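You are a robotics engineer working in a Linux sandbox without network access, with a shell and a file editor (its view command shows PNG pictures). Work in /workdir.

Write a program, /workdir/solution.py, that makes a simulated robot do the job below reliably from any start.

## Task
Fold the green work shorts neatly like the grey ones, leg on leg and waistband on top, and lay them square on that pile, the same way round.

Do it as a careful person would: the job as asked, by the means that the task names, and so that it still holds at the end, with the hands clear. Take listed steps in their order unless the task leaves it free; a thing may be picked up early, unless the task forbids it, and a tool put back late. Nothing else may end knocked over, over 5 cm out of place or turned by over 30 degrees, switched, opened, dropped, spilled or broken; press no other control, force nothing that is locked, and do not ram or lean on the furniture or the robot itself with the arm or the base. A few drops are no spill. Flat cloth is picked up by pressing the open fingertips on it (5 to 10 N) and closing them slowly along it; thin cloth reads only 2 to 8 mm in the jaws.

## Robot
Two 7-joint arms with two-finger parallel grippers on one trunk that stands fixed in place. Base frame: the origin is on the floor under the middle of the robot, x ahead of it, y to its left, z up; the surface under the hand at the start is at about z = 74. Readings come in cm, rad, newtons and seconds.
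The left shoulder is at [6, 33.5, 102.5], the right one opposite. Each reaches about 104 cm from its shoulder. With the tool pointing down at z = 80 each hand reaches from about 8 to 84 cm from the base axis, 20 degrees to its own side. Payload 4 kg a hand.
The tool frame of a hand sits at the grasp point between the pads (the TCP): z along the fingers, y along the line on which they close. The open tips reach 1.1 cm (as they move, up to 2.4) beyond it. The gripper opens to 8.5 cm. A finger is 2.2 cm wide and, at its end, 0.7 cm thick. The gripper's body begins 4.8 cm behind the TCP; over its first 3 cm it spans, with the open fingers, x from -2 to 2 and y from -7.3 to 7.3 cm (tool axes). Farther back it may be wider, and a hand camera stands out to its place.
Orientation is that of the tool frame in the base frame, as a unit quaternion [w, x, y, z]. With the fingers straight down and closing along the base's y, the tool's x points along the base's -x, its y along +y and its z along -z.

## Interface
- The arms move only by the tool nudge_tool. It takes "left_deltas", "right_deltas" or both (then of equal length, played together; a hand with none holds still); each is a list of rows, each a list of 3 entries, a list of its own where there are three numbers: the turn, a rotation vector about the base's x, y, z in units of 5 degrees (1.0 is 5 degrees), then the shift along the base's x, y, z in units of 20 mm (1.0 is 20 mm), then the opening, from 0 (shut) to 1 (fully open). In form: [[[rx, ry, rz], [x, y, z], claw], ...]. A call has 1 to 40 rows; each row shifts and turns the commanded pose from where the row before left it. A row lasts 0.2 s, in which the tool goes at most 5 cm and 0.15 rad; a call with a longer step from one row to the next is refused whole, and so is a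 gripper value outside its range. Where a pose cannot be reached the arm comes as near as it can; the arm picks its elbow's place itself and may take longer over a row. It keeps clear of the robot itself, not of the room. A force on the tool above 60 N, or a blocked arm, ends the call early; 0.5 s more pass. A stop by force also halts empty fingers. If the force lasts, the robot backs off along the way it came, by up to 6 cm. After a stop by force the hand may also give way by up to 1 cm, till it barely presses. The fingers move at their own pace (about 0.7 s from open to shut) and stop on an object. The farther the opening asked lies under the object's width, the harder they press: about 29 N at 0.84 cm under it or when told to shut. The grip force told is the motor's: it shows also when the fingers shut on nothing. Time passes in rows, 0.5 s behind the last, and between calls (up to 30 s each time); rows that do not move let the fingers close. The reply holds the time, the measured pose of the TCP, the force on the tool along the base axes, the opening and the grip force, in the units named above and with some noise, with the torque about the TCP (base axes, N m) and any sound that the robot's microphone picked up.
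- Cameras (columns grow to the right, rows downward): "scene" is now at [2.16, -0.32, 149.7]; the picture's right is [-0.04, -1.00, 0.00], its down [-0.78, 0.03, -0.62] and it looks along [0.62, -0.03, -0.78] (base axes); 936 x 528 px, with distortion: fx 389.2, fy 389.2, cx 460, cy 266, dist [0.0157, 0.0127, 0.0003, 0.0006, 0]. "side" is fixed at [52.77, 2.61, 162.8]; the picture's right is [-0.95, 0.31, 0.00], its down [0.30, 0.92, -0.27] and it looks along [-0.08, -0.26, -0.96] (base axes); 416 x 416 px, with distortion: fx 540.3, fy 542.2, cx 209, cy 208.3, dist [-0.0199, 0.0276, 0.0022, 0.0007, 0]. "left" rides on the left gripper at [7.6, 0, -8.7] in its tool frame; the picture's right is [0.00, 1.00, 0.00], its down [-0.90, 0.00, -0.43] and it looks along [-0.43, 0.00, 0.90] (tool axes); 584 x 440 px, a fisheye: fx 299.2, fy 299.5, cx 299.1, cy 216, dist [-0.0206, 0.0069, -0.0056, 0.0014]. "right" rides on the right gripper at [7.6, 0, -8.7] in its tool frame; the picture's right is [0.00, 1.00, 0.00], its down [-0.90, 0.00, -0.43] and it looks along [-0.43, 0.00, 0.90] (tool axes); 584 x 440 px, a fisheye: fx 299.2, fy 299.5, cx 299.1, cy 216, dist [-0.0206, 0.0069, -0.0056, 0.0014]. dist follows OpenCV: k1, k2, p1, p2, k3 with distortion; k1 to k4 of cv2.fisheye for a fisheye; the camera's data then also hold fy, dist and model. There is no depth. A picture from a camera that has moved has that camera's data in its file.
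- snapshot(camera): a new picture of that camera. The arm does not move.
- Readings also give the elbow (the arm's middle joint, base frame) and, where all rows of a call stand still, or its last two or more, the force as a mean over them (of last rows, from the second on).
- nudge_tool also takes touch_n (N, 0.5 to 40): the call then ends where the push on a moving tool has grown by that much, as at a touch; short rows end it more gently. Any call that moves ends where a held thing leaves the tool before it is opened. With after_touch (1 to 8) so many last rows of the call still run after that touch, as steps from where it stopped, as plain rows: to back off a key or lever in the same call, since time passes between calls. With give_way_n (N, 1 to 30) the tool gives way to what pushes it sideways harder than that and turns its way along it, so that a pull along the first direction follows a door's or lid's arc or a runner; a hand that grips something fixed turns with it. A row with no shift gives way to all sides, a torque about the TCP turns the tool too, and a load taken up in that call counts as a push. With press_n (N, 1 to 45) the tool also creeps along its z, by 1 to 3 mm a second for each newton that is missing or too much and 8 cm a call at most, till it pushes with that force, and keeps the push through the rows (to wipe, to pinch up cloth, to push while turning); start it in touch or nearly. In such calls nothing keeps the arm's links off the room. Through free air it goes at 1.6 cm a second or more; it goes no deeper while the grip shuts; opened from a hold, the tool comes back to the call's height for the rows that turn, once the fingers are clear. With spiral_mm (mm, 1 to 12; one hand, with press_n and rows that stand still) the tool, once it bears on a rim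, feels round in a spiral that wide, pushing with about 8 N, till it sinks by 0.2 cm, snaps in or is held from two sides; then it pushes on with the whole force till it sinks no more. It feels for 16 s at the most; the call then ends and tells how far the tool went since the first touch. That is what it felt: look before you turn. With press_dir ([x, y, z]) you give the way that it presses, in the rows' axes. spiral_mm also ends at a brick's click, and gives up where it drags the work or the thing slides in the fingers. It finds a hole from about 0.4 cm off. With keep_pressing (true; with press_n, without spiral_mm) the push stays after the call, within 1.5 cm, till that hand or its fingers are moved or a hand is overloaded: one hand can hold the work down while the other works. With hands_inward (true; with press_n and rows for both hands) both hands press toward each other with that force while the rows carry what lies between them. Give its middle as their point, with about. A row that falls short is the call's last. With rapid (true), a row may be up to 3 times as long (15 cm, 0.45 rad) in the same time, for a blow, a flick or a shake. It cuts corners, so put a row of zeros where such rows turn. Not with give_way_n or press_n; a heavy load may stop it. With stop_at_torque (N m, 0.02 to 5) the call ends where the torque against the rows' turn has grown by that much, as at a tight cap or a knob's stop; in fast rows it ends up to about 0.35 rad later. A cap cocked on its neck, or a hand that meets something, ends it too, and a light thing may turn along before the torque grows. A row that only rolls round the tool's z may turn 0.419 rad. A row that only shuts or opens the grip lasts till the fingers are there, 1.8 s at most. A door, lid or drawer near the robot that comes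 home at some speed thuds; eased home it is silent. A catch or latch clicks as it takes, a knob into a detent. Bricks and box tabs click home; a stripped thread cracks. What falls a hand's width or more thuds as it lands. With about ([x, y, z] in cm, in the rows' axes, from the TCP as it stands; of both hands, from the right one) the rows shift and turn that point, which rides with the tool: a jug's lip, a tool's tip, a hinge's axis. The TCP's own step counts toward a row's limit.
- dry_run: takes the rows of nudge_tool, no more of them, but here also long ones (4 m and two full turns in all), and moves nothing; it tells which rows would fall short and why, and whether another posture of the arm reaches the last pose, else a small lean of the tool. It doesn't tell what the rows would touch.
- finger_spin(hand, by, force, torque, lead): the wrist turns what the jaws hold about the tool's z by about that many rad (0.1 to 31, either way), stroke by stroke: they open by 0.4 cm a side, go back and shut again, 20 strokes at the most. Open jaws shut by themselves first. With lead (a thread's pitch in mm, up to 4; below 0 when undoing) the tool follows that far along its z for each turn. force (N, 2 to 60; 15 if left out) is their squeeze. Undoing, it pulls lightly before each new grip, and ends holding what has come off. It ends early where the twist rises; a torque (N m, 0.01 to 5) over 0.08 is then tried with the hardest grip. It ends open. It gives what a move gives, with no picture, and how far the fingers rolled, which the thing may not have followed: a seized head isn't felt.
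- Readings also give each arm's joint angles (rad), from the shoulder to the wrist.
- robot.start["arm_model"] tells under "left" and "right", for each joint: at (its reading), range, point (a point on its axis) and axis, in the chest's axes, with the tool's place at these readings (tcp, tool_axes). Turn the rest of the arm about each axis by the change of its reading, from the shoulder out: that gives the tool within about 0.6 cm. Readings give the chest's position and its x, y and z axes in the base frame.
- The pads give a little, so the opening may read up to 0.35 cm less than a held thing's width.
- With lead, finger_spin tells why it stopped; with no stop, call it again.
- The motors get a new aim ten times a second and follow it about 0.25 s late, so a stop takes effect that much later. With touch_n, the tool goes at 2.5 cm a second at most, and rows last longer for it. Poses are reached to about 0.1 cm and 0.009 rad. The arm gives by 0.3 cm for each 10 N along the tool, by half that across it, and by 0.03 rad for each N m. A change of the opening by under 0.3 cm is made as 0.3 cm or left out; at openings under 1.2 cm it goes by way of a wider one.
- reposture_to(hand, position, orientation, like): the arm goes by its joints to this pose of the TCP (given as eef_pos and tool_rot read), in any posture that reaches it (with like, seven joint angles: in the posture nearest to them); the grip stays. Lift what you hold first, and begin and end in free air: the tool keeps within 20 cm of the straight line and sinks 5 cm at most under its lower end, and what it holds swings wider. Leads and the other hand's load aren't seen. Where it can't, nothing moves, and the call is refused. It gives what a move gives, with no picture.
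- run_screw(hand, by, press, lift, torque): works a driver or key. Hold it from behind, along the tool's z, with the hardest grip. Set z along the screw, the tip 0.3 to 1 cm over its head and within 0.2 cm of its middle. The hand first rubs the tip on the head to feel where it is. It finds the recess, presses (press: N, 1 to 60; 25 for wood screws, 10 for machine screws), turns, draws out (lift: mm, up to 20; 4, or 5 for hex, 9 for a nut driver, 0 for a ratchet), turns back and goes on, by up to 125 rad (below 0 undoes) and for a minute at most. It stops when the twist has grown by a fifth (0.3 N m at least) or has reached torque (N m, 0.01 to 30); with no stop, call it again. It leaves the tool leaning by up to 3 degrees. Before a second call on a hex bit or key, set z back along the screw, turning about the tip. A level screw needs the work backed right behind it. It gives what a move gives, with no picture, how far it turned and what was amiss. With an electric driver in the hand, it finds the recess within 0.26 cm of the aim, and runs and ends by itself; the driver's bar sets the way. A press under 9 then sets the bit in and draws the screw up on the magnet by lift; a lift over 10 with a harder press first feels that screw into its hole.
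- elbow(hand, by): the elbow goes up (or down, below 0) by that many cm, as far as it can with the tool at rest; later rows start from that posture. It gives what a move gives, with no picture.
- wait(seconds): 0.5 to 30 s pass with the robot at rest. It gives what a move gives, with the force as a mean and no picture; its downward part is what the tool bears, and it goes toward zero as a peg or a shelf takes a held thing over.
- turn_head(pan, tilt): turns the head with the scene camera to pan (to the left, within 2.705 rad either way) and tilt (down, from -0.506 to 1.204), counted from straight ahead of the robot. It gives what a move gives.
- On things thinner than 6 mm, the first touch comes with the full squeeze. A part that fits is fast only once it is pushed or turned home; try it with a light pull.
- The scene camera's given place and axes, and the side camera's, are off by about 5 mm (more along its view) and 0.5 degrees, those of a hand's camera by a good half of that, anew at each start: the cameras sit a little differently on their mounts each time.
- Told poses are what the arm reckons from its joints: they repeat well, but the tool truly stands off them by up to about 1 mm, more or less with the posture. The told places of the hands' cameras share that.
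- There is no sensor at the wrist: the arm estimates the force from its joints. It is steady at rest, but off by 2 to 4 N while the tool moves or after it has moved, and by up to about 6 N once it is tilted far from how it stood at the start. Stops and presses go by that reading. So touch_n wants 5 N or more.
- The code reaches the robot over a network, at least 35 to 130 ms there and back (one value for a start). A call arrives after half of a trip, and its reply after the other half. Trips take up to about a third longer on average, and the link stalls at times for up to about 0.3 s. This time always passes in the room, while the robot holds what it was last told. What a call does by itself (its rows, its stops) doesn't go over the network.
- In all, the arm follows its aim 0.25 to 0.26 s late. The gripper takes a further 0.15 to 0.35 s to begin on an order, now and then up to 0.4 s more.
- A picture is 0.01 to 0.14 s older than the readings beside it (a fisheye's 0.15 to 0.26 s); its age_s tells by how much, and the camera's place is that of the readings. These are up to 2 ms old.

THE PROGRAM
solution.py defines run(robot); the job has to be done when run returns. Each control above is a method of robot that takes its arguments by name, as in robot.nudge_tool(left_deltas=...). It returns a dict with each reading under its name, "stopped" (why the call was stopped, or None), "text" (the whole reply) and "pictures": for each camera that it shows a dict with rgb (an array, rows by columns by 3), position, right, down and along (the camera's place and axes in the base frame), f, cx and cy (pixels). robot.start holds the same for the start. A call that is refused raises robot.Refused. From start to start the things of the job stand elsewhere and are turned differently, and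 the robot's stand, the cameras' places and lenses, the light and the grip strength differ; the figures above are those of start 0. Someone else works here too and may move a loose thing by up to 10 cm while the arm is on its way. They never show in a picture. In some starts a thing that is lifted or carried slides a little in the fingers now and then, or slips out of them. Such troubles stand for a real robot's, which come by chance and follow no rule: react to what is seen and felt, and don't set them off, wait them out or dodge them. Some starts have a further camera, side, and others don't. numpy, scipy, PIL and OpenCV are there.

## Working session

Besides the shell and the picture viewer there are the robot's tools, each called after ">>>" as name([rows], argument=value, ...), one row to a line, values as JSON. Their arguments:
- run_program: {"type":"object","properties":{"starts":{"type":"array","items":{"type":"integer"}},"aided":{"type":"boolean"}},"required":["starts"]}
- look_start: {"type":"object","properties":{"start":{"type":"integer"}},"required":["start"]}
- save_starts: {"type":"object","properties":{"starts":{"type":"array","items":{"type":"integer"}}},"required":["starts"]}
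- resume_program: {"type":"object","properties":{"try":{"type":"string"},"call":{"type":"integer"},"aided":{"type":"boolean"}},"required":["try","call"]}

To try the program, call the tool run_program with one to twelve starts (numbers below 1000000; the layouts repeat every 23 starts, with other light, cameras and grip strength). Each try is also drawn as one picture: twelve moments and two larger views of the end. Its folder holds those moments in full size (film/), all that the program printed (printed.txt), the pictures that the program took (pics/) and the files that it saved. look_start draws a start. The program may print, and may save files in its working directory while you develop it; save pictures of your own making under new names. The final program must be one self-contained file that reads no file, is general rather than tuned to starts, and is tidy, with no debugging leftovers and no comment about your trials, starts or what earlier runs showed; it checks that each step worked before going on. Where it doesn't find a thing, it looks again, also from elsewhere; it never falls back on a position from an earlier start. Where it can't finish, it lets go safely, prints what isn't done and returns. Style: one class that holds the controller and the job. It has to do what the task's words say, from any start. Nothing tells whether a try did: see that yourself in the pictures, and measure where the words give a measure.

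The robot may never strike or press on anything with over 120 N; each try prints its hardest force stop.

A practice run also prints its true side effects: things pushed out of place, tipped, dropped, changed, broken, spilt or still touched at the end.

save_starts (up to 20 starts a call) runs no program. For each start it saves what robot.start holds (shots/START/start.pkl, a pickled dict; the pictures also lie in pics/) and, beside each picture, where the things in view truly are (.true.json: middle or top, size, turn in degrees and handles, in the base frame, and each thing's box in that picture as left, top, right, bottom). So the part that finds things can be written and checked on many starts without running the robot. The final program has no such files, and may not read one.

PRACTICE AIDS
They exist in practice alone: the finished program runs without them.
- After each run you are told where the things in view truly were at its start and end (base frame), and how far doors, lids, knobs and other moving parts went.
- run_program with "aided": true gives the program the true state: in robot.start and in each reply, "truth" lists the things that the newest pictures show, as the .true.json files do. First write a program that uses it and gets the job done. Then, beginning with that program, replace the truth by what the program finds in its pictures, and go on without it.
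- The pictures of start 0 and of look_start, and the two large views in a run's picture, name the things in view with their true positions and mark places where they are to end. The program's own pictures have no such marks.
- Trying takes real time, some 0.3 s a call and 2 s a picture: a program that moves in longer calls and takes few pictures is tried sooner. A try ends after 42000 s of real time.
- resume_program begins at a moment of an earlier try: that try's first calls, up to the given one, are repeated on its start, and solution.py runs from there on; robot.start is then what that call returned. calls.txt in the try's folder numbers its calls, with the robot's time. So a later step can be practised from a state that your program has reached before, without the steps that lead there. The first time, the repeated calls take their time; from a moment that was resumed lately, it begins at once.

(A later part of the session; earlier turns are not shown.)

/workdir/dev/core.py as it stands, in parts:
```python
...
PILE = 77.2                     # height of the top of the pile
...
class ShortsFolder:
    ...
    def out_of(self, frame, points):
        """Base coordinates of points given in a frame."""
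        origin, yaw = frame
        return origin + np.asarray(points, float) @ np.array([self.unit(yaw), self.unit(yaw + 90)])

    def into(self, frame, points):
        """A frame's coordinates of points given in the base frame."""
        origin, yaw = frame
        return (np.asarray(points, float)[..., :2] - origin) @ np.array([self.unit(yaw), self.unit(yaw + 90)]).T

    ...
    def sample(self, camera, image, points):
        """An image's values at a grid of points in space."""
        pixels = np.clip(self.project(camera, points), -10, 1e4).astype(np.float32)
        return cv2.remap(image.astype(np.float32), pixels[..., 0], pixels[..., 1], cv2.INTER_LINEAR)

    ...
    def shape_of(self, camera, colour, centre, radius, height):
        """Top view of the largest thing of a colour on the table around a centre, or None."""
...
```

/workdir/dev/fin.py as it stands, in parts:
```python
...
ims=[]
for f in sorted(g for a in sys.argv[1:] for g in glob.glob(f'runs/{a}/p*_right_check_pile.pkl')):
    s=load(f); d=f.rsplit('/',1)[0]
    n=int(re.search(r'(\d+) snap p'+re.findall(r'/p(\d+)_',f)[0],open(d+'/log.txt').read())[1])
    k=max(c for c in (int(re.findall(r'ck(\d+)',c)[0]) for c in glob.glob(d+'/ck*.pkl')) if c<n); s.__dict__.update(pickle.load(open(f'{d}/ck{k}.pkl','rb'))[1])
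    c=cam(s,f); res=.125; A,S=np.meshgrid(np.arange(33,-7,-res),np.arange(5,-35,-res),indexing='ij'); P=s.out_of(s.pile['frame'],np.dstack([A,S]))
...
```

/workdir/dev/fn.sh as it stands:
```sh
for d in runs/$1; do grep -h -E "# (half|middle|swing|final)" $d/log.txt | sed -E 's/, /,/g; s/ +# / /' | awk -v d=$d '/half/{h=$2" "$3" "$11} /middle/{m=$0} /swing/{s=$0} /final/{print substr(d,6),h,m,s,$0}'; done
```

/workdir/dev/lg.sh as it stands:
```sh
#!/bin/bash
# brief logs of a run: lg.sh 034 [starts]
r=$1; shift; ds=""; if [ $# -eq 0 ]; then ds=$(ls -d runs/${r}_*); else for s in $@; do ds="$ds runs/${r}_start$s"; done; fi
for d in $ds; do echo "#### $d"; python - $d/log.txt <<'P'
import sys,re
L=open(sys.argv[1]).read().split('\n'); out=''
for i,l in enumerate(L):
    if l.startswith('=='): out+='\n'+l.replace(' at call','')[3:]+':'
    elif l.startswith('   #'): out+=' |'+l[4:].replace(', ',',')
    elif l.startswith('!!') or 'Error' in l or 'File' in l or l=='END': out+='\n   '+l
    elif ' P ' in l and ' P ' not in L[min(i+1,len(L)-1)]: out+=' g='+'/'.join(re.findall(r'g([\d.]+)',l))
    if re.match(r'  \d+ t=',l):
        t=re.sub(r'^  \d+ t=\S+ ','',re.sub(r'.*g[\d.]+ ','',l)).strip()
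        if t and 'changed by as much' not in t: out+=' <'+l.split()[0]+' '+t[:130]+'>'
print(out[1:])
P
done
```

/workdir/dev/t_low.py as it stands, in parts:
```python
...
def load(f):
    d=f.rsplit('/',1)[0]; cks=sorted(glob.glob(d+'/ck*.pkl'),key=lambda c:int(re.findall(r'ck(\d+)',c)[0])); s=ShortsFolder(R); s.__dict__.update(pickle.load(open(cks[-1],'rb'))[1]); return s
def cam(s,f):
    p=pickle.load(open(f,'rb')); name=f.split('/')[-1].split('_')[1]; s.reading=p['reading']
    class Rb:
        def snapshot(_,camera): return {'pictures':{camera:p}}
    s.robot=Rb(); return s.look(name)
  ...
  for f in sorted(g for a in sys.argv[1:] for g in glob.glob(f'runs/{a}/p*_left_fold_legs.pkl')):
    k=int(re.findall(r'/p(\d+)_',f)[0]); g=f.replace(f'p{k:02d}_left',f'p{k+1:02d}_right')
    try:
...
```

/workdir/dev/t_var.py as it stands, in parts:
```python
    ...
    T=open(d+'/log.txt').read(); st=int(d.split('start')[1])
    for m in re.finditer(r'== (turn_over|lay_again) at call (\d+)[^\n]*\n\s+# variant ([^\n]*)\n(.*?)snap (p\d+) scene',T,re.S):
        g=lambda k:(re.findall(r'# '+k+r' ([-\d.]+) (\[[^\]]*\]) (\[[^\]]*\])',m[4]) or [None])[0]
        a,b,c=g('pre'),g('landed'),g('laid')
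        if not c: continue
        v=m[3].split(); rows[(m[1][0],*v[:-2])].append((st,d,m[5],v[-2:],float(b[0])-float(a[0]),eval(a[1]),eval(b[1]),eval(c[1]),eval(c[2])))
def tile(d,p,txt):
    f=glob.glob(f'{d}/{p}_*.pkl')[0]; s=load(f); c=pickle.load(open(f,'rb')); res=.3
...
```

```bash
cd /workdir; python - <<'E'
s=open('dev/t_var.py').read()
s=s.replace(r"at call (\d+)[^\n]*\n\s+# variant",r"at call (\d+)[^\n]*\n(?:[^=#\n]*t=[^\n]*\n)*\s+# variant")
open('dev/t_var.py','w').write(s)
E
python dev/t_var.py 076 '^l'
```

```text
('l', '0', '-13')
  23(0) p21 way 44.0 49.0 dt 3.6 prez 4 landed [28, -22, 0] hem [28, -22, 1] waist [16, 23, 1] d 47.1
  26(3) p30 way 46.0 51.0 dt 4.2 prez 5 landed [27, -24, 0] hem [26, -23, 1] waist [16, 23, 1] d 47.0
  29(6) p37 way 44.0 49.0 dt 3.6 prez 5 landed [32, -26, 0] hem [28, -22, 1] waist [16, 24, 1] d 47.5
  37(14) p17 way 42.0 47.0 dt 3.4 prez 15 landed [14, -12, 0] hem [16, -14, 0] waist [12, 16, 2] d 30.7
  45(22) p25 way 33.0 39.0 dt 2.5 prez 4 landed [13, -17, 0] hem [13, -17, 0] waist [15, 19, 5] d 35.8
  55(9) p33 way 47.0 52.0 dt 3.4 prez 4 landed [29, -25, 0] hem [26, -23, 1] waist [16, 24, 1] d 48.1
  56(10) p27 way 40.0 45.0 dt 3.2 prez 4 landed [27, -28, 0] hem [28, -26, 1] waist [18, 22, 1] d 48.5
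  90(21) p32 way 35.0 40.0 dt 2.5 prez 4 landed [27, -25, 0] hem [26, -26, 2] waist [18, 21, 2] d 47.5
('l', '0', '-7')
  123(8) p19 way 32.0 38.0 dt 2.3 prez 5 landed [13, -16, 1] hem [13, -16, 0] waist [15, 24, 1] d 39.4
  23(0) p18 way 48.0 53.0 dt 4.3 prez 4 landed [26, -25, 0] hem [26, -24, 0] waist [16, 23, 2] d 47.4
  26(3) p27 way 49.0 54.0 dt 4.5 prez 3 landed [34, -28, 1] hem [29, -24, 1] waist [18, 22, 1] d 47.1
  29(6) p34 way 46.0 51.0 dt 3.6 prez 4 landed [28, -24, 0] hem [26, -21, 1] waist [15, 24, 1] d 46.7
  45(22) p21 way 40.0 45.0 dt 2.6 prez 6 landed [26, -24, 0] hem [24, -24, 1] waist [15, 22, 0] d 46.6
  55(9) p30 way 51.0 54.0 dt 3.7 prez 4 landed [33, -24, 0] hem [29, -20, 1] waist [16, 25, 1] d 46.8
  56(10) p24 way 45.0 50.0 dt 3.3 prez 4 landed [26, -24, 0] hem [26, -22, 1] waist [15, 25, 2] d 48.2
  90(21) p28 way 40.0 45.0 dt 3.2 prez 3 landed [24, -24, 0] hem [24, -24, 0] waist [16, 22, 2] d 47.1
  97(5) p39 way 52.0 54.0 dt 3.9 prez 3 landed [28, -22, 0] hem [29, -21, 1] waist [16, 23, 0] d 46.2
('l', '1', '-13')
  23(0) p31 way 44.0 48.0 dt 2.8 prez 4 landed [33, -24, 0] hem [28, -23, 1] waist [17, 22, 1] d 47.1
  26(3) p24 way 46.0 48.0 dt 2.6 prez 5 landed [32, -21, 1] hem [27, -20, 1] waist [15, 24, 1] d 45.7
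  29(6) p30 way 44.0 48.0 dt 2.8 prez 4 landed [35, -23, 0] hem [30, -22, 0] waist [14, 20, 2] d 45.2
  45(22) p17 way 33.0 37.0 dt 2.4 prez 6 landed [20, -20, 0] hem [20, -20, 0] waist [14, 22, 2] d 43.0
  55(9) p26 way 47.0 48.0 dt 2.9 prez 4 landed [28, -23, 0] hem [27, -23, 1] waist [15, 22, 1] d 46.7
  56(10) p21 way 40.0 44.0 dt 2.7 prez 4 landed [34, -23, 1] hem [28, -24, 2] waist [15, 20, 1] d 46.3
  90(21) p18 way 35.0 39.0 dt 2.7 prez 5 landed [20, -20, 0] hem [20, -20, 0] waist [12, 21, 3] d 41.3
  97(5) p25 way 48.0 48.0 dt 2.6 prez 5 landed [24, -18, 1] hem [24, -18, 1] waist [14, 20, 1] d 39.2
('l', '1', '-7')
  23(0) p28 way 48.0 48.0 dt 2.8 prez 2 landed [36, -24, 0] hem [29, -22, 2] waist [16, 25, 1] d 48.0
  26(3) p21 way 48.0 48.0 dt 3.4 prez 3 landed [37, -24, 0] hem [29, -21, 2] waist [17, 25, 1] d 48.3
  55(9) p22 way 48.0 48.0 dt 2.7 prez 2 landed [36, -23, 1] hem [31, -22, 1] waist [18, 22, 1] d 46.5
  56(10) p17 way 45.0 48.0 dt 3.0 prez 4 landed [29, -25, 2] hem [26, -23, 2] waist [16, 22, 2] d 46.7
  90(21) p41 way 40.0 44.0 dt 2.6 prez 3 landed [30, -24, 1] hem [28, -23, 1] waist [17, 23, 2] d 47.8
  97(5) p22 way 48.0 48.0 dt 2.8 prez 4 landed [30, -25, 1] hem [27, -24, 1] waist [17, 22, 1] d 46.7
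('l', '1', '0')
  23(0) p24 way 48.0 48.0 dt 2.8 prez 3 landed [33, -29, 1] hem [25, -25, 1] waist [16, 22, 1] d 48.5
  26(3) p18 way 48.0 48.0 dt 2.7 prez 3 landed [33, -23, 0] hem [28, -20, 1] waist [16, 25, 1] d 46.5
  45(22) p29 way 45.0 48.0 dt 2.8 prez 10 landed [24, -28, 0] hem [17, -29, 1] waist [14, 16, 1] d 44.7
  55(9) p18 way 48.0 48.0 dt 2.7 prez 4 landed [30, -25, 1] hem [25, -24, 1] waist [16, 22, 1] d 46.6
  56(10) p32 way 48.0 48.0 dt 2.8 prez 2 landed [31, -26, 0] hem [28, -22, 1] waist [15, 25, 1] d 48.4
  90(21) p37 way 44.0 48.0 dt 2.8 prez 4 landed [29, -28, 2] hem [25, -25, 2] waist [17, 23, 2] d 47.9
  97(5) p18 way 48.0 48.0 dt 2.4 prez 2 landed [32, -25, 1] hem [28, -24, 1] waist [18, 22, 1] d 46.7
```

View /workdir/out/a.png

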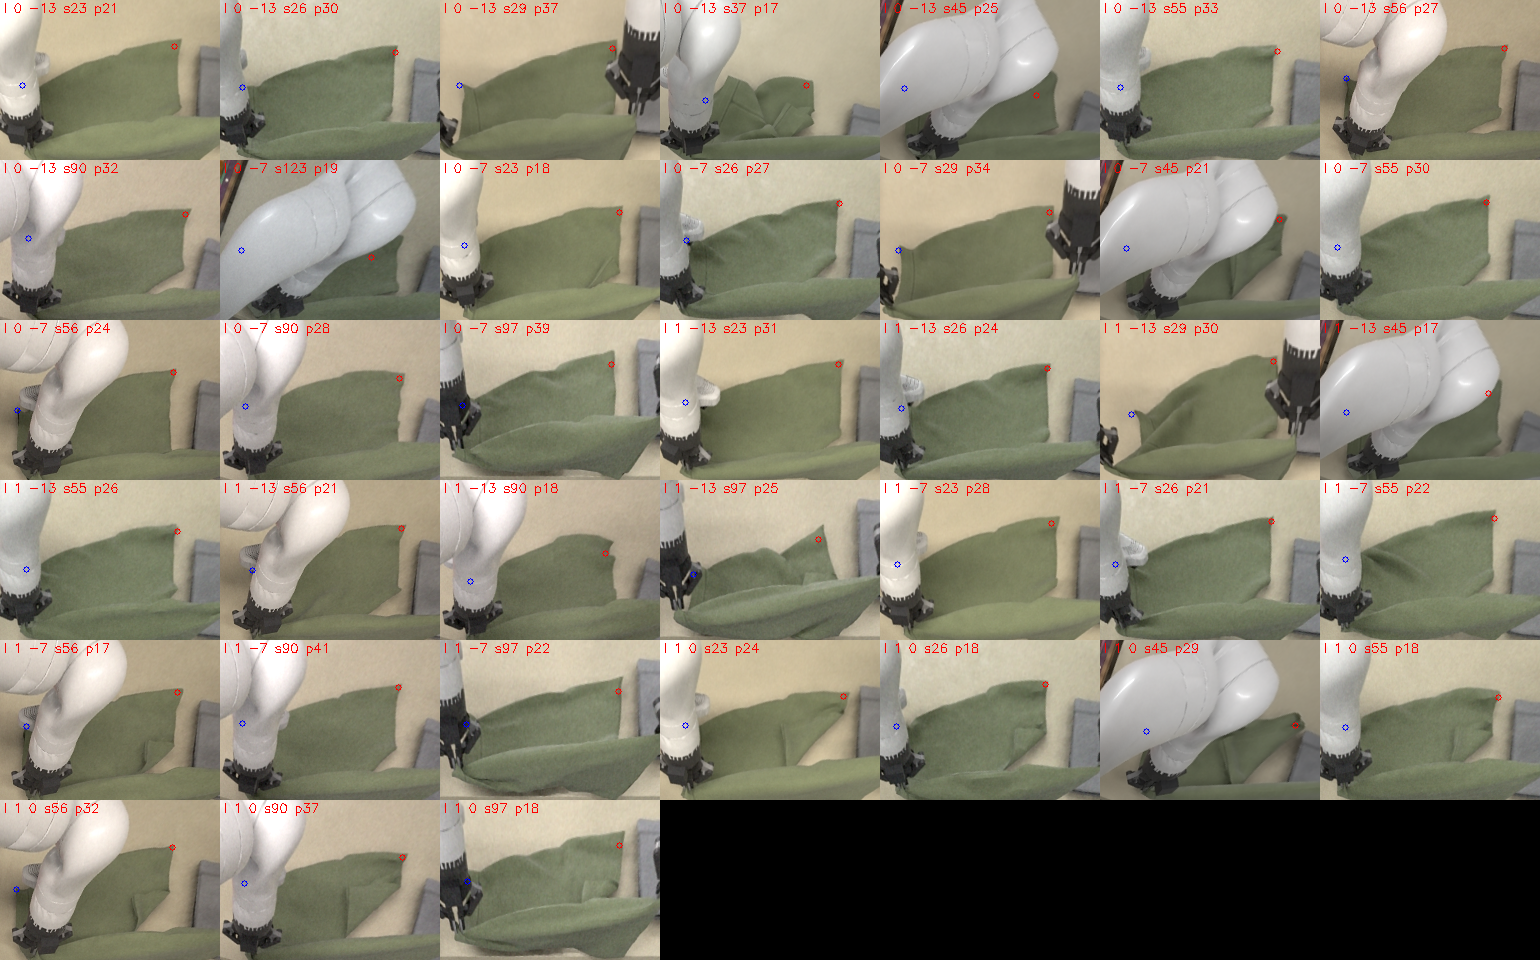

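```bash
cd /workdir; python dev/t_var.py 076 '^t'; bash dev/fn.sh '076*'; grep -h "# close" runs/076*/log.txt
```

```text
('t', '0', '-13')
  37(14) p30 way 42.0 47.0 dt 3.4 prez 13 landed [8, -6, 0] hem [10, -8, 0] waist [3, 16, 1] d 24.1
('t', '0', '-7')
  123(8) p31 way 32.0 38.0 dt 2.3 prez 7 landed [11, -23, 0] hem [11, -24, 0] waist [17, 16, 0] d 40.3
('t', '1', '-10')
  123(8) p14 way 29.0 33.0 dt 2.4 prez 5 landed [27, -29, 0] hem [24, -30, 2] waist [14, 14, 0] d 44.9
  23(0) p14 way 46.0 48.0 dt 2.7 prez 4 landed [35, -25, 0] hem [26, -24, 3] waist [14, 21, 2] d 46.0
  26(3) p13 way 48.0 48.0 dt 2.7 prez 6 landed [33, -28, 0] hem [23, -27, 2] waist [14, 18, 1] d 46.2
  29(6) p13 way 45.0 48.0 dt 2.8 prez 6 landed [35, -30, 0] hem [25, -26, 2] waist [5, 14, 1] d 44.5
  29(6) p25 way 45.0 48.0 dt 2.9 prez 6 landed [28, -23, 0] hem [24, -24, 0] waist [15, 19, 2] d 44.1
  36(13) p13 way 48.0 48.0 dt 2.8 prez 4 landed [35, -27, 0] hem [26, -24, 2] waist [4, 8, 0] d 38.7
  36(13) p44 way 48.0 48.0 dt 2.6 prez 7 landed [29, -29, 0] hem [21, -27, 1] waist [10, 19, 1] d 46.8
  37(14) p13 way 45.0 48.0 dt 2.7 prez 5 landed [37, -28, 0] hem [28, -23, 2] waist [3, 9, 0] d 40.5
  45(22) p14 way 37.0 41.0 dt 2.5 prez 4 landed [37, -21, 0] hem [26, -22, 2] waist [13, 21, 1] d 44.6
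  55(9) p13 way 48.0 48.0 dt 2.8 prez 4 landed [35, -27, 0] hem [26, -26, 2] waist [15, 19, 1] d 46.6
  56(10) p13 way 42.0 46.0 dt 2.7 prez 5 landed [36, -26, 0] hem [24, -25, 3] waist [15, 20, 2] d 46.1
  65(19) p14 way 34.0 38.0 dt 2.4 prez 6 landed [36, -25, 0] hem [27, -22, 3] waist [2, 9, 0] d 40.0
  65(19) p28 way 34.0 38.0 dt 2.4 prez 6 landed [33, -24, 1] hem [24, -18, 2] waist [-3, -1, 0] d 32.4
  90(21) p13 way 37.0 41.0 dt 2.5 prez 5 landed [35, -28, 1] hem [25, -26, 2] waist [11, 17, 2] d 46.0
  97(5) p14 way 48.0 48.0 dt 2.8 prez 4 landed [37, -22, 1] hem [26, -24, 2] waist [10, 17, 0] d 44.4
('t', '1', '-13')
  90(21) p24 way 35.0 39.0 dt 2.8 prez 6 landed [29, -28, 1] hem [24, -26, 2] waist [16, 21, 1] d 47.7
  97(5) p31 way 48.0 48.0 dt 2.5 prez 5 landed [28, -17, 0] hem [27, -18, 1] waist [14, 20, 0] d 40.9
  97(5) p35 way 48.0 48.0 dt 2.6 prez 4 landed [28, -24, 0] hem [26, -24, 1] waist [15, 19, 0] d 44.8
076_start23 1125.5 [0.3,1.2] [-0.5,0.4]  middle [-10.0,20.0,40.9] [0.0,14.0,44.2]  swing 0 5 2 [5.1,-3.4] [4.3,-25.1]  final [1.1,-0.9] -0.1 26.9 28.9 -2.2 edges [[0.5,0.4],[0.7,-0.4]] out 0.8 711.4
076_start26 1152.6 [0.5,2.0] [-0.3,0.6]  middle [0.0,20.0,42.3] [0.0,14.0,42.8]  swing 0 5 0 [4.9,-3.0] [4.3,-24.8]  final [1.7,0.2] -1.6 27.3 27.7 2.4 edges [[0.9,2.6],[2.3,0.7]] out 1.1 710.8
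076_start29 1132.3 [0.8,2.2] [-0.6,0.3]  middle [0.0,8.0,39.2] [0.0,2.0,72.2]  swing 0 5 0 [4.7,-3.0] [4.3,-24.8]  final [0.3,-0.4] 2.4 27.2 28.7 0.1 edges [[0.3,1.8],[1.9,0.4]] out 1.1 711.7
076_start55 1108.8 [0.1,1.4] [-0.6,0.3]  middle [-10.0,26.0,40.7] [0.0,14.0,45.5]  swing 0 5 0 [4.9,-3.4] [4.3,-24.9]  final [0.1,-2.2] -0.0 27.3 28.1 -1.2 edges [[-0.5,-0.0],[0.6,-1.6]] out 0.9 704.5
076_start56 1167.9 [-0.1,1.2] [0.2,1.0]  middle [-30.0,44.0,42.9] [0.0,14.0,40.6]  swing 0 5 16 [5.3,-4.0] [4.3,-25.4]  final [1.4,-0.2] -0.4 26.5 30.2 -2.8 edges [[0.3,-0.1],[0.8,-0.3]] out 0.9 730.0
076_start90 1168.2 [1.0,2.3] [-0.0,0.5]  middle [-20.0,8.0,67.6] [0.0,8.0,39.9]  swing 0 5 20 [5.5,-3.7] [4.3,-25.3]  final [0.0,-0.1] 2.8 27.8 29.9 -4.3 edges [[0.3,1.3],[1.6,1.5]] out 1.0 755.6
076_start97 1169.8 [0.3,2.1] [-0.4,1.0]  middle [-10.0,23.0,21.9] [20.0,51.0,23.1]  swing 0 -4 -4 [4.6,-3.4] [5.3,-24.6]  final [1.7,1.1] -1.5 27.3 30.7 -0.2 edges [[0.9,-0.1],[2.2,0.8]] out 1.4 706.3
   # close [17.1, 22.9] [28.6, -22.9] 47.2 [0.5, 0.4, 0.3, 0.0]
   # close [15.5, 23.4] [27.6, -21.7] 46.8 [0.4, 0.2, 0.0, -0.7]
   # close [16.0, 24.1] [28.3, -21.5] 47.2 [0.6, 0.7, 0.6, 0.0]
   # close [15.6, 23.5] [25.7, -22.7] 47.3 [0.3, 0.2, -0.0, -0.3]
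   # close [14.4, 25.0] [27.5, -21.0] 47.8 [0.8, 0.2, -0.1, -0.3]
   # close [16.5, 23.5] [28.0, -22.7] 47.6 [0.1, -0.4, -0.6, -0.8]
   # close [16.8, 23.0] [29.9, -20.9] 45.8 [-0.1, 0.3, 0.3, -0.2]
```

View /workdir/out/a.png

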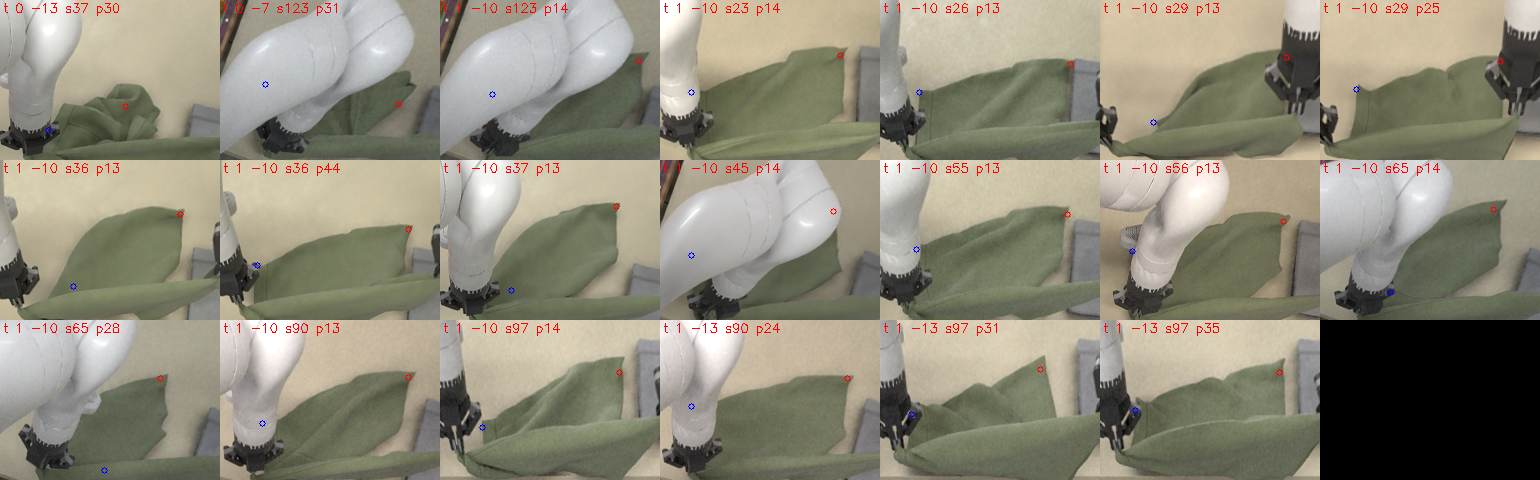

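```bash
cd /workdir; bash dev/lg.sh 076 65 123 37 36 29 45 | sed -E 's/<[0-9]+ (J|NECK)[^>]*>//g; s/\| (tip|pre|landed|laid|end|rough) [^|g]*//g' | cut -c1-150 | awk '{printf "%s ; ", $0} /END/{print ""}' | sed -E 's/ +/ /g; s/([a-z_]+) [0-9]+ t=/\1@/g'
```

```text
#### runs/076_start65 ; survey@0: | work [14.0,-35.2] 20.0 45.0 pile [11.2,-60.3] 1.6 ; take_corner@10: g=0.28 ; take_lowest@28: g=0.4 ; stretch@55: | drape 43.0 12.0 48.5 9.9 1339.0 ; take_apex@64: g=0.43 ; stretch@88: | drape 42.9 -0.5 52.0 4.7 1327.2 ; turn_over@96: | variant 1 -10 34.0 38.0 ; take_seam@108: g=0.31/0.28 | span 37.6 ; stretch@129: ; take_lowest@137: g=0.28 ; stretch@166: | drape 42.9 19.5 46.0 1.9 1230.0 ; take_waist@174: g=0.37 ; stretch@195: | drape 43.1 13.0 49.5 13.4 1278.0 ; take_apex@206: g=0.43 ; stretch@228: | drape 42.7 -1.5 54.5 3.6 1252.5 ; turn_over@237: | variant 1 -10 34.0 38.0 ; take_seam@248: ; !! FAIL the cloth is not where it was ; recover@256: ; take_corner@259: g=0.43 ; take_lowest@276: g=0.37 ; stretch@302: | drape 43.0 3.5 41.0 7.3 1227.0 ; take_lowest@312: g=0.4 ; stretch@338: | drape 43.2 13.0 47.5 13.3 1363.8 ; take_apex@348: ; take_lowest@348: g=0.37 ; stretch@374: ; END ; 
#### runs/076_start123 ; survey@0: | work [13.0,-35.0] 20.0 42.0 pile [10.5,-60.0] 0.3 ; take_corner@10: g=0.35 ; take_lowest@31: g=0.35 ; stretch@53: | drape 43.0 12.5 49.0 10.2 1264.5 ; take_apex@62: g=0.66 ; stretch@85: | drape 42.9 0.5 52.5 4.0 1573.8 ; turn_over@93: | variant 1 -10 29.0 33.0 ; take_seam@104: g=0.49/0.28 | span 43.2 ; lay_again@122: | variant 0 -7 32.0 38.0 ; _fold_legs@133: ; take_seam@133: g=0.59/0.32 | span 37.9 ; stretch@152: <88 stopped in row 4 (right hand): the held thing left the tool; the commanded pose is now the measured one stopped in row 4 (right ; !! FAIL the right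 hand has no cloth ; recover@160: ; take_lowest@161: g=0.63 ; stretch@184: | drape 43.0 15.0 42.5 12.6 1119.5 ; take_apex@193: g=0.45 ; stretch@213: | drape 43.0 0.0 60.0 4.2 1709.2 ; turn_over@222: | variant 0 -7 32.0 38.0 ; take_seam@232: ; !! FAIL the cloth is not where it was ; recover@238: ; take_corner@239: g=0.0 ; !! FAIL the right hand has no cloth ; recover@258: ; take_corner@262: g=0.49 ; take_lowest@279: g=0.45 ; stretch@302: | drape 42.9 5.5 40.5 3.0 918.8 ; take_lowest@311: g=0.63 ; stretch@334: | drape 43.1 14.0 43.5 15.4 970.2 ; take_apex@343: ; take_lowest@343: g=0.32 ; stretch@366: ; END ; 
#### runs/076_start37 ; survey@0: | work [22.0,-35.0] 12.0 54.0 pile [11.0,-60.0] 0.6 ; take_corner@16: g=0.76 ; take_lowest@36: g=0.47 ; stretch@60: | drape 43.0 6.5 50.5 7.4 1489.8 ; take_apex@68: g=0.4 ; stretch@90: | drape 42.9 0.0 55.5 5.0 1316.0 ; turn_over@99: | variant 1 -10 45.0 48.0 ; take_seam@111: g=0.32/0.36 | span 42.9 ; lay_again@130: | variant 0 -13 42.0 47.0 ; _fold_legs@142: ; take_seam@142: ; !! FAIL the cloth is not where it was ; recover@148: ; take_corner@149: g=0.51 ; take_lowest@168: g=0.97 ; stretch@192: | drape 43.1 9.5 43.5 13.6 1080.8 ; take_apex@200: g=0.36 ; stretch@219: | drape 42.9 0.0 66.5 5.4 1559.8 ; turn_over@229: | variant 0 -13 42.0 47.0 ; take_seam@240: ; !! FAIL the cloth is not where it was ; recover@247: ; take_corner@248: g=0.4 ; take_lowest@267: g=0.36 ; stretch@293: | drape 42.9 5.5 46.0 9.7 1279.0 ; take_apex@301: ; take_lowest@301: g=0.32 ; stretch@327: | drape 42.9 22.0 47.5 -0.2 1270.5 ; take_waist@335: g=0.8 ; stretch@356: | drape 43.0 14.5 52.0 14.0 1398.5 ; take_apex@365: g=0.44 ; stretch@385: ; END ; 
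#### runs/076_start36 ; survey@0: | work [21.0,-34.0] 6.0 56.0 pile [11.4,-60.0] 0.2 ; take_corner@9: g=0.61 ; take_lowest@28: g=0.42 ; stretch@54: | drape 43.1 13.5 51.0 11.4 1296.0 ; take_apex@62: g=0.84 ; stretch@82: | drape 42.9 0.0 56.0 3.1 1411.0 ; turn_over@92: | variant 1 -10 48.0 48.0 ; take_seam@104: ; !! FAIL the cloth is not where it was ; recover@111: ; take_corner@112: g=0.91 ; take_lowest@128: g=0.3 ; stretch@155: | drape 42.9 9.0 47.5 4.0 1244.8 ; take_apex@164: g=0.46 ; stretch@188: | drape 42.9 -1.5 48.5 2.9 1433.2 ; take_lowest@198: g=0.3 ; stretch@230: | drape 43.0 9.5 31.0 8.2 750.5 ; take_lowest@238: g=0.34 ; stretch@262: | drape 42.9 16.0 45.0 -2.2 1306.0 ; take_waist@271: g=0.34 ; stretch@293: | drape 43.0 15.0 51.5 14.1 1268.2 ; take_apex@301: ; take_lowest@301: g=0.27 ; stretch@324: | drape 43.1 16.0 51.0 13.5 1224.5 ; take_apex@332: g=0.42 ; stretch@352: | drape 43.0 -1.0 51.5 4.6 1546.8 ; turn_over@362: | variant 1 -10 48.0 48.0 ; take_seam@373: ; END ; 
#### runs/076_start29 ; survey@0: | work [9.0,-32.5] 2.0 51.0 pile [11.4,-59.1] 0.5 ; take_corner@9: g=0.28 ; take_lowest@26: g=0.44 ; stretch@53: | drape 43.0 12.5 49.5 11.5 1229.5 ; take_apex@63: g=0.32 ; stretch@83: | drape 43.0 0.0 54.5 1.8 1306.8 ; turn_over@93: | variant 1 -10 45.0 48.0 ; take_seam@105: ; !! FAIL the cloth is not where it was ; recover@112: ; take_corner@113: g=0.48 ; take_lowest@133: g=0.4 ; stretch@158: | drape 43.0 15.0 42.5 11.2 1022.8 ; take_apex@167: g=0.48 ; stretch@188: | drape 42.9 -2.0 60.0 4.5 1666.0 ; turn_over@199: | variant 1 -10 45.0 48.0 ; take_seam@211: g=0.4/0.4 | span 43.0 ; lay_again@230: | variant 1 -13 44.0 48.0 ; _fold_legs@244: ; take_seam@244: g=0.36/0.36 <134 stopped in row 1 (left hand): the held thing left the tool; the commanded pose is now the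 measured one stopped i ; lay_again@259: | variant 0 -7 46.0 51.0 ; _fold_legs@272: ; take_seam@272: g=0.32/0.32 | span 45.0 ; lay_again@289: | variant 0 -13 44.0 49.0 ; _fold_legs@302: | close [16.0,24.1] [28.3,-21.5] 47.2 [0.6,0.7,0.6,0.0] ; check_legs@309: | half 1132.3 [0.8,2.2] [0.1,0.4] [-0.4,0.1] [-1.0,-0.6] [-1.2,-0.0] [-0.2,0.5] [-0.7,1.3] [-1.4,-0.6] [-0.6,0.3] ; take_middle@320: | middle [0.0,8.0,39.2] [0.0,2.0,72.2] g=1.04/0.8 ; lay_on_pile@334: | swing 0 5 0 [4.7,-3.0] [4.3,-24.8] | parcel 21.5 534.2 ; check_pile@351: | final [0.3,-0.4] 2.4 27.2 28.7 0.1 edges [[0.3,1.8],[1.9,0.4]] out 1.1 711.7 ; END ; 
#### runs/076_start45 ; survey@0: | work [15.0,-36.1] 20.0 49.0 pile [10.7,-60.2] 0.9 ; take_corner@10: g=0.51 ; take_lowest@30: g=0.27 ; stretch@52: | drape 42.9 12.5 49.0 11.2 1271.8 ; take_apex@60: g=0.37 ; stretch@83: | drape 42.9 0.0 54.0 7.6 1474.0 ; turn_over@92: | variant 1 -10 37.0 41.0 ; take_seam@104: g=0.44/0.31 | span 43.3 ; lay_again@122: | variant 1 -13 33.0 37.0 ; _fold_legs@136: ; take_seam@136: g=0.37/0.41 | span 43.7 ; lay_again@154: | variant 0 -7 40.0 45.0 ; _fold_legs@165: ; take_seam@165: g=0.37/0.37 | span 44.7 ; lay_again@185: | variant 0 -13 33.0 39.0 ; _fold_legs@197: ; take_seam@197: g=0.24/0.37 | span 42.2 ; lay_again@213: | variant 1 0 45.0 48.0 ; _fold_legs@226: ; take_seam@226: ; !! FAIL the cloth is not where it was ; recover@233: ; take_corner@234: g=0.51 ; take_lowest@250: g=0.41 ; stretch@275: | drape 43.0 11.0 41.5 13.8 1166.5 ; take_lowest@284: g=0.65 ; stretch@314: | drape 42.9 17.0 42.5 14.7 830.0 ; take_lowest@324: g=0.31 ; stretch@350: | drape 43.0 12.5 42.0 13.6 1065.2 ; take_apex@359: g=0.24 ; stretch@379: ; END ; 
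```

```bash
cd /workdir; python - <<'E'
import json,glob
for f in glob.glob('shots/0/pics/*scene*.true.json'):
    for t in json.load(open(f))['things']:
        if 'shorts' in t['name']: print(t)
    print({k:v for k,v in json.load(open(f)).items() if k!='things'})
E
cat dev/t_fin.py; cat > dev/t_pile.py <<'E'
import sys; sys.path.insert(0,'/workdir/dev')
from t_low import *
ims=[]
for f in [g for a in sys.argv[1:] for g in sorted(glob.glob(f'runs/{a}.pkl'))[:1]]:
    s=load(f); c=cam(s,f); res=.085; A,S=np.meshgrid(np.arange(33,-7,-res),np.arange(5,-35,-res),indexing='ij'); P=s.out_of(s.pile['frame'],np.dstack([A,S]))
    im=s.sample(c,c['rgb'],np.dstack([P,np.full_like(A,PILE+(1 if 'pile' in f else 0))]))[:,:,::-1]; im=np.clip(im*(120/np.median(im[150:320,150:320,1])),0,255).astype(np.uint8).copy()
    px=lambda a,b:(int((5-b)/res),int((33-a)/res)); cv2.rectangle(im,px(0,0),px(s.pile['length'],-s.pile['width']),(255,255,0),1); ims.append(im)
while len(ims)%3: ims.append(ims[0]*0)
cv2.imwrite('out/a.png',np.vstack([np.hstack(ims[i:i+3]) for i in range(0,len(ims),3)]))
E
python dev/t_pile.py '076_start23/p*right_check_legs' '076_start26/p*right_check_legs' '076_start97/p*right_check_legs' '076_start23/p*right_check_pile' '076_start26/p*right_check_pile' '076_start97/p*right_check_pile'
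```

```text
{'name': 'green shorts', 'centre': [58.8, -9.6, 77.3], 'corners': [[72.1, -12.6, 75.0], [59.8, 3.2, 74.2], [47.2, -15.4, 74.3], [62.2, -22.7, 74.8]], 'top_z': 86.1, 'own_corners': [[53.9, -9.7, 74.1], [57.1, -21.0, 74.1], [68.1, -19.9, 74.4], [67.2, -4.8, 74.3]], 'lies_open': 0.19, 'neck': [62.6, -16.6, 74.1], 'box': [435, 231, 545, 316]}
{'name': 'folded grey shorts', 'centre': [64.0, -49.4, 76.4], 'size': [31.7, 27.8, 1.6], 'yaw': -83.0, 'tilt': 0, 'foot_top_z': [75.6, 77.2], 'box': [566, 211, 724, 300]}
{'name': 'folded grey shorts', 'centre': [62.3, -51.0, 74.8], 'size': [31.7, 27.8, 1.6], 'yaw': -85.0, 'tilt': 0, 'foot_top_z': [73.7, 75.8], 'box': [581, 247, 723, 304]}
{'time_s': 0.0}
import sys; sys.path.insert(0,'/workdir/dev')
from t_low import *
for f in sorted(g for a in sys.argv[1:] for k in ('check_pile','take_middle','check_legs') for g in glob.glob(f'runs/{a}/p*_right_{k}.pkl')):
    s=load(f); c=cam(s,f); s.park=lambda:0; s.measure_pile=lambda *a:0; s.pinch_tips=lambda *a,**k:0
    s.inspect=lambda hand,colour,point,height,heading=None,radius=34: s.shape_of(c,colour,point,radius,height)
    s.note=lambda *v:print(f[5:22],*[np.round(x,1).tolist() if isinstance(x,(float,np.ndarray,np.floating)) else x for x in v],end=' -> ')
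    if 'pile' not in f and (s.reading['right_eef_pos'][2]<97 or s.into(s.table,s.reading['right_eef_pos'])[1]<-55): continue
    try: r=s.check_pile() if 'pile' in f else s.check_legs(); print(r and r.__name__)
    except Exception as e: print(repr(e))
```

View /workdir/out/a.png

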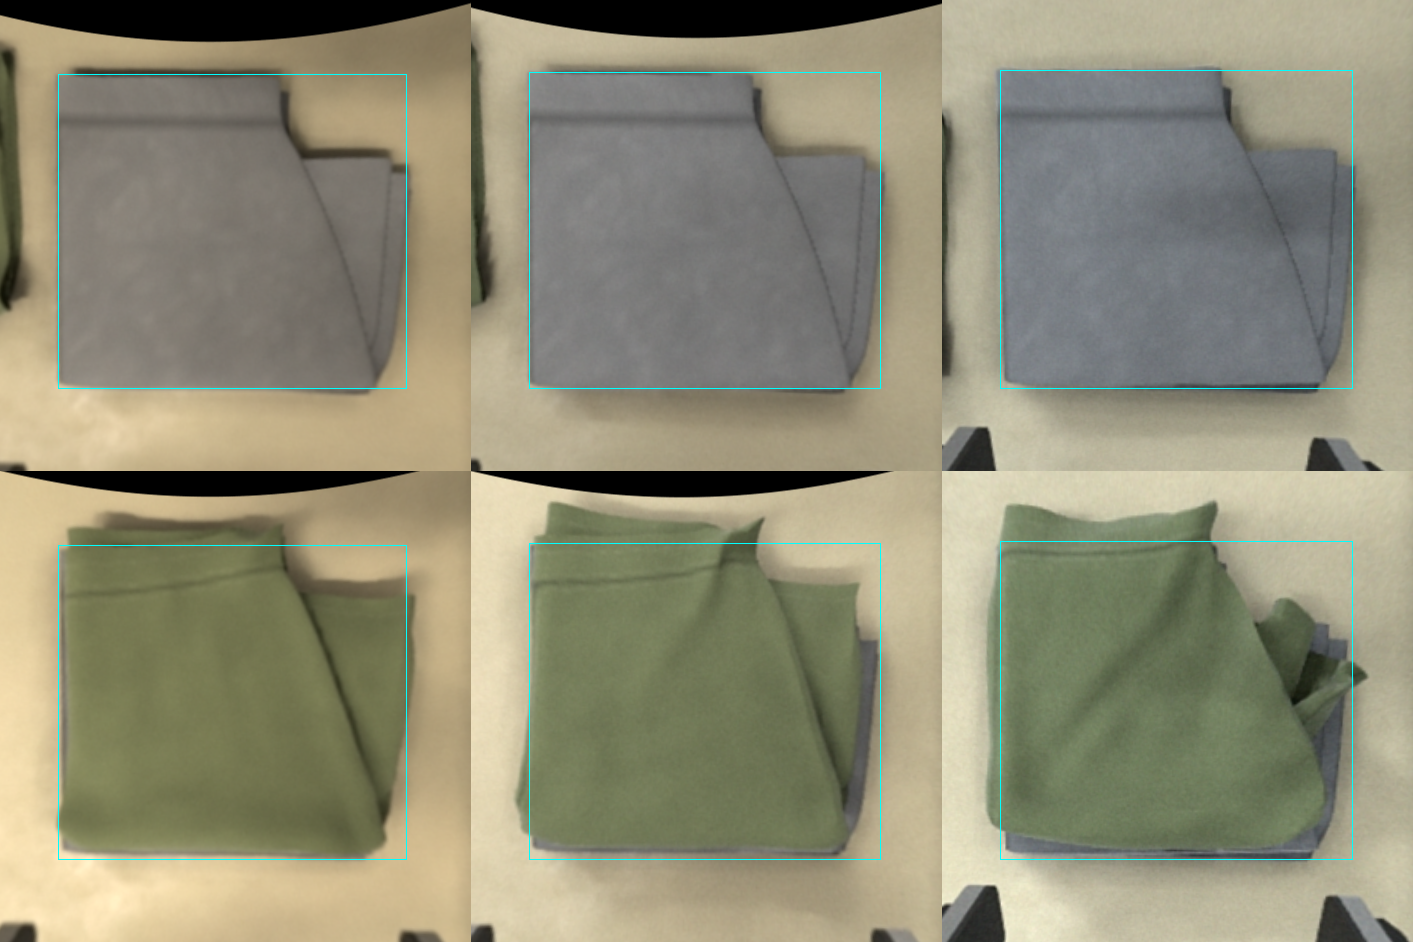

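View /workdir/runs/076_start23/film.png

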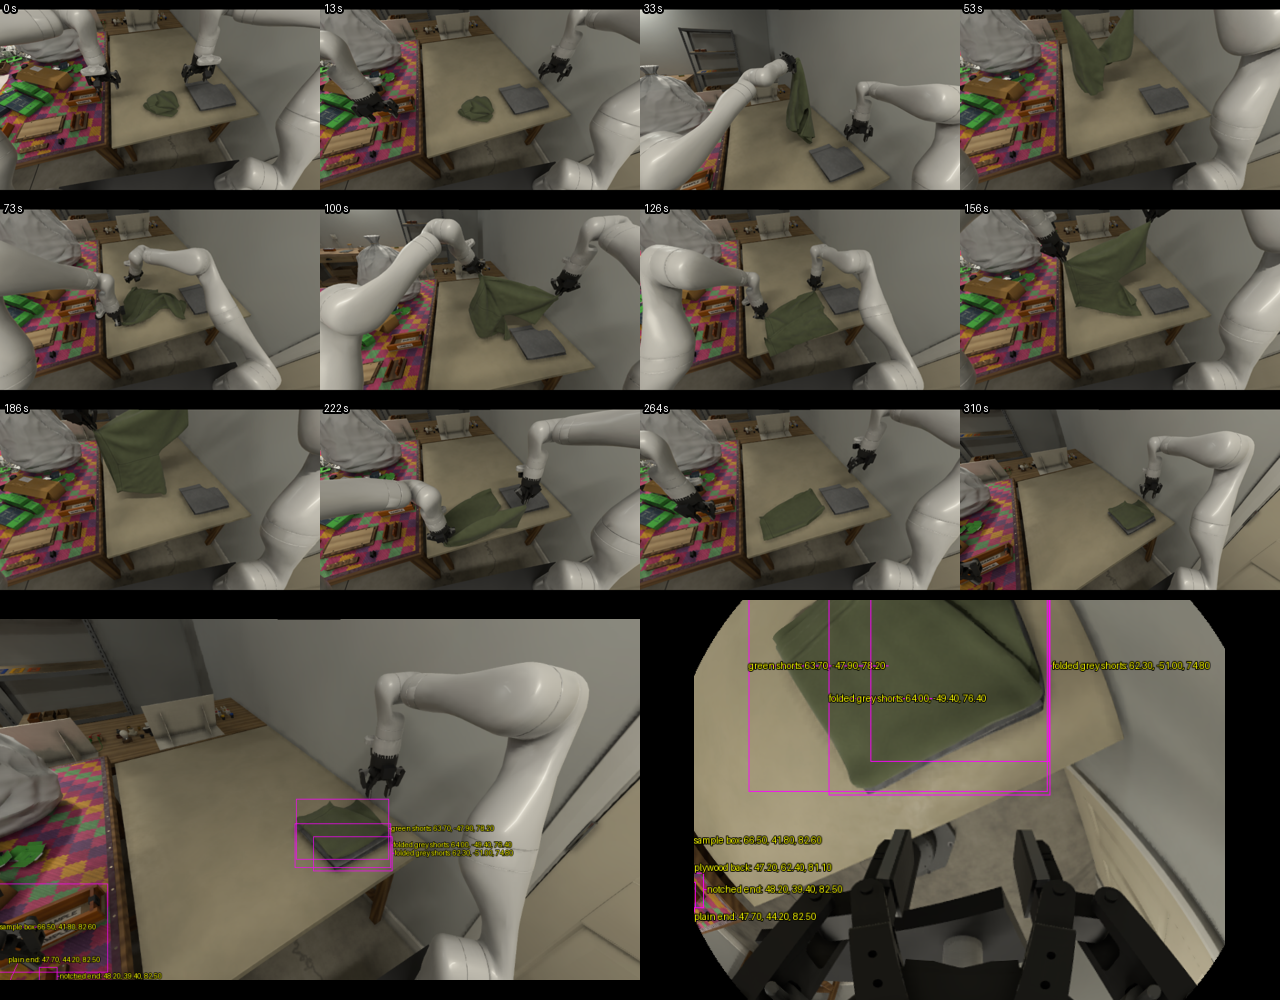

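```bash
cd /workdir; cat > dev/t_box.py <<'E'
import sys; sys.path.insert(0,'/workdir/dev')
from t_low import *
np.set_printoptions(suppress=True,precision=1,linewidth=200)
G={23:((64.0,-49.4),-83,(62.3,-51.0),-85),26:((58.1,-47.2),-86,(56.3,-48.8),-88),97:((89.6,-1.7),-56,(88.9,-3.9),-59),55:((65.3,-44.5),-76,(63.8,-46.4),-79),56:((68.7,-56.9),-77,(67.1,-58.7),-79),90:((40.5,-68.2),-103,(38.3,-69.1),-105),29:((53.4,-44.6),-100,(51.2,-45.7),-103)}
for f in sorted(g for a in sys.argv[1:] for g in glob.glob(f'runs/{a}/p*_right_check_pile.pkl')):
    s=load(f); d=f.rsplit('/',1)[0]; st=int(d.split('start')[1])
    n=int(re.search(r'(\d+) snap p'+re.findall(r'/p(\d+)_',f)[0],open(d+'/log.txt').read())[1])
    k=max(c for c in (int(re.findall(r'ck(\d+)',c)[0]) for c in glob.glob(d+'/ck*.pkl')) if c<n); s.__dict__.update(pickle.load(open(f'{d}/ck{k}.pkl','rb'))[1])
    c=cam(s,f); F=s.pile['frame']; sh=s.shape_of(c,'green',s.out_of(F,[13,-14]),34,PILE+1.2); o=s.into(F,sh['edge']); t=c['truth']
    C=s.into(F,t['own_corners']); Q=s.into(F,t['corners'])
    print(d[5:].replace('start',''),'L %.1f W %.1f'%(s.pile['length'],s.pile['width']),'near %.1f far %.1f left %.1f right %.1f'%(o[:,0].min(),o[:,0].max(),o[:,1].max(),o[:,1].min()),'| hems',C[0],C[1],'waist',C[2],C[3],'neck',s.into(F,t['neck']),'mid',s.into(F,t['centre']),*(['grey',s.into(F,G[st][0]),round(G[st][1]+90-F[1],1),s.into(F,G[st][2])] if st in G and '076' in d else []))
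E
python dev/t_box.py '074*' '076*'
```

```text
074_123 L 26.5 W 29.5 near -2.0 far 25.3 left 2.5 right -28.4 | hems [ 19.3 -28. ] [ 17.7 -28.6] waist [ 25.4 -14.7] [ 25.3 -15.8] neck [23.8  2.2] mid [ 10.6 -12.2]
074_26 L 26.9 W 29.8 near 0.3 far 29.1 left 1.0 right -29.6 | hems [ 21.2 -29.6] [ 17.7 -30.3] waist [ 28.4 -19.1] [ 27.1 -20. ] neck [28.9 -1.9] mid [ 13.3 -13.7]
074_30 L 26.4 W 29.4 near 0.9 far 29.0 left -0.2 right -30.7 | hems [ 21.6 -29.7] [ 19.1 -31.4] waist [ 26.9 -19.3] [ 27.5 -19.4] neck [28.6 -1.5] mid [ 13.4 -14. ]
074_36 L 26.6 W 29.6 near 0.1 far 29.0 left -0.2 right -28.7 | hems [ 16.5 -27.9] [ 21.9 -28.1] waist [ 28.7 -18.6] [ 28.4 -18.4] neck [28.3 -0.4] mid [ 13.  -13.2]
074_37 L 27.4 W 30.4 near 0.2 far 30.0 left 0.2 right -29.8 | hems [ 21.3 -29.4] [ 16.6 -28. ] waist [ 28.1 -19. ] [ 27.9 -19.9] neck [29.4 -2.1] mid [ 13.4 -13.7]
074_55 L 26.6 W 29.6 near 0.1 far 28.5 left -1.0 right -31.4 | hems [ 18.5 -29.9] [ 20.6 -31.2] waist [ 29.4 -18.9] [ 28.6 -18.7] neck [28.4 -0.5] mid [ 13.4 -14.5]
074_56 L 26.9 W 29.8 near 1.2 far 29.6 left -0.5 right -29.1 | hems [ 24.3 -27.8] [ 20.1 -28.1] waist [ 29.2 -18.2] [ 27.7 -19.1] neck [27.9 -0.7] mid [ 14.2 -13.6]
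076_23 L 26.6 W 29.5 near 0.6 far 28.2 left -0.1 right -30.0 | hems [ 22.1 -30.2] [ 17.8 -29.4] waist [ 28.2 -19. ] [ 27.4 -19.3] neck [27.8 -1.3] mid [ 13.3 -14. ] grey [ 13.4 -15.6] 0.2 [ 11.5 -16.9]
076_26 L 26.9 W 29.8 near 1.0 far 30.0 left 1.0 right -28.0 | hems [ 22.7 -28.3] [ 16.8 -26.8] waist [ 28.3 -20.3] [ 27.1 -19.3] neck [29.9 -2.3] mid [ 13.9 -13.4] grey [ 13.5 -15.8] 0.3 [ 11.6 -17.3]
076_29 L 26.6 W 29.6 near 0.4 far 29.2 left 0.7 right -28.6 | hems [ 17.8 -27.9] [ 21.5 -28.1] waist [ 28.  -18.8] [ 28.4 -16.3] neck [27.5  0.4] mid [ 13.4 -12.7] grey [ 13.3 -15.4] 0.9 [ 11.4 -16.9]
076_55 L 26.7 W 29.6 near -0.4 far 28.1 left -1.3 right -30.5 | hems [ 21.8 -30.1] [ 17.2 -29.3] waist [ 28.3 -19.6] [ 28.1 -20.1] neck [28.5 -2.5] mid [ 13.2 -14.2] grey [ 14.  -14.9] 0.1 [ 12.1 -16.4]
076_56 L 26.8 W 29.7 near 0.4 far 28.5 left 0.0 right -30.6 | hems [ 22.2 -30.7] [ 18.3 -30.4] waist [ 28.1 -17.9] [ 27.7 -19.9] neck [27.8 -1.8] mid [ 13.4 -13.9] grey [ 13.7 -15.6] 0.4 [ 11.7 -17. ]
076_90 L 26.8 W 29.8 near 0.4 far 29.3 left 1.8 right -29.3 | hems [ 18.7 -30.1] [ 22.4 -29.1] waist [ 29.2 -16.6] [ 28.4 -17.5] neck [28.1  0.8] mid [ 13.4 -12.8] grey [ 13.8 -15.7] 0.0 [ 11.8 -17.1]
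076_97 L 27.0 W 29.9 near 1.0 far 30.1 left 1.1 right -30.8 | hems [ 14.6 -30.3] [ 20.8 -23.4] waist [ 25.7 -18. ] [ 27.7 -18.1] neck [28.5 -1.5] mid [ 13.  -13.2] grey [ 13.6 -15.8] 1.4 [ 11.8 -17.3]
```

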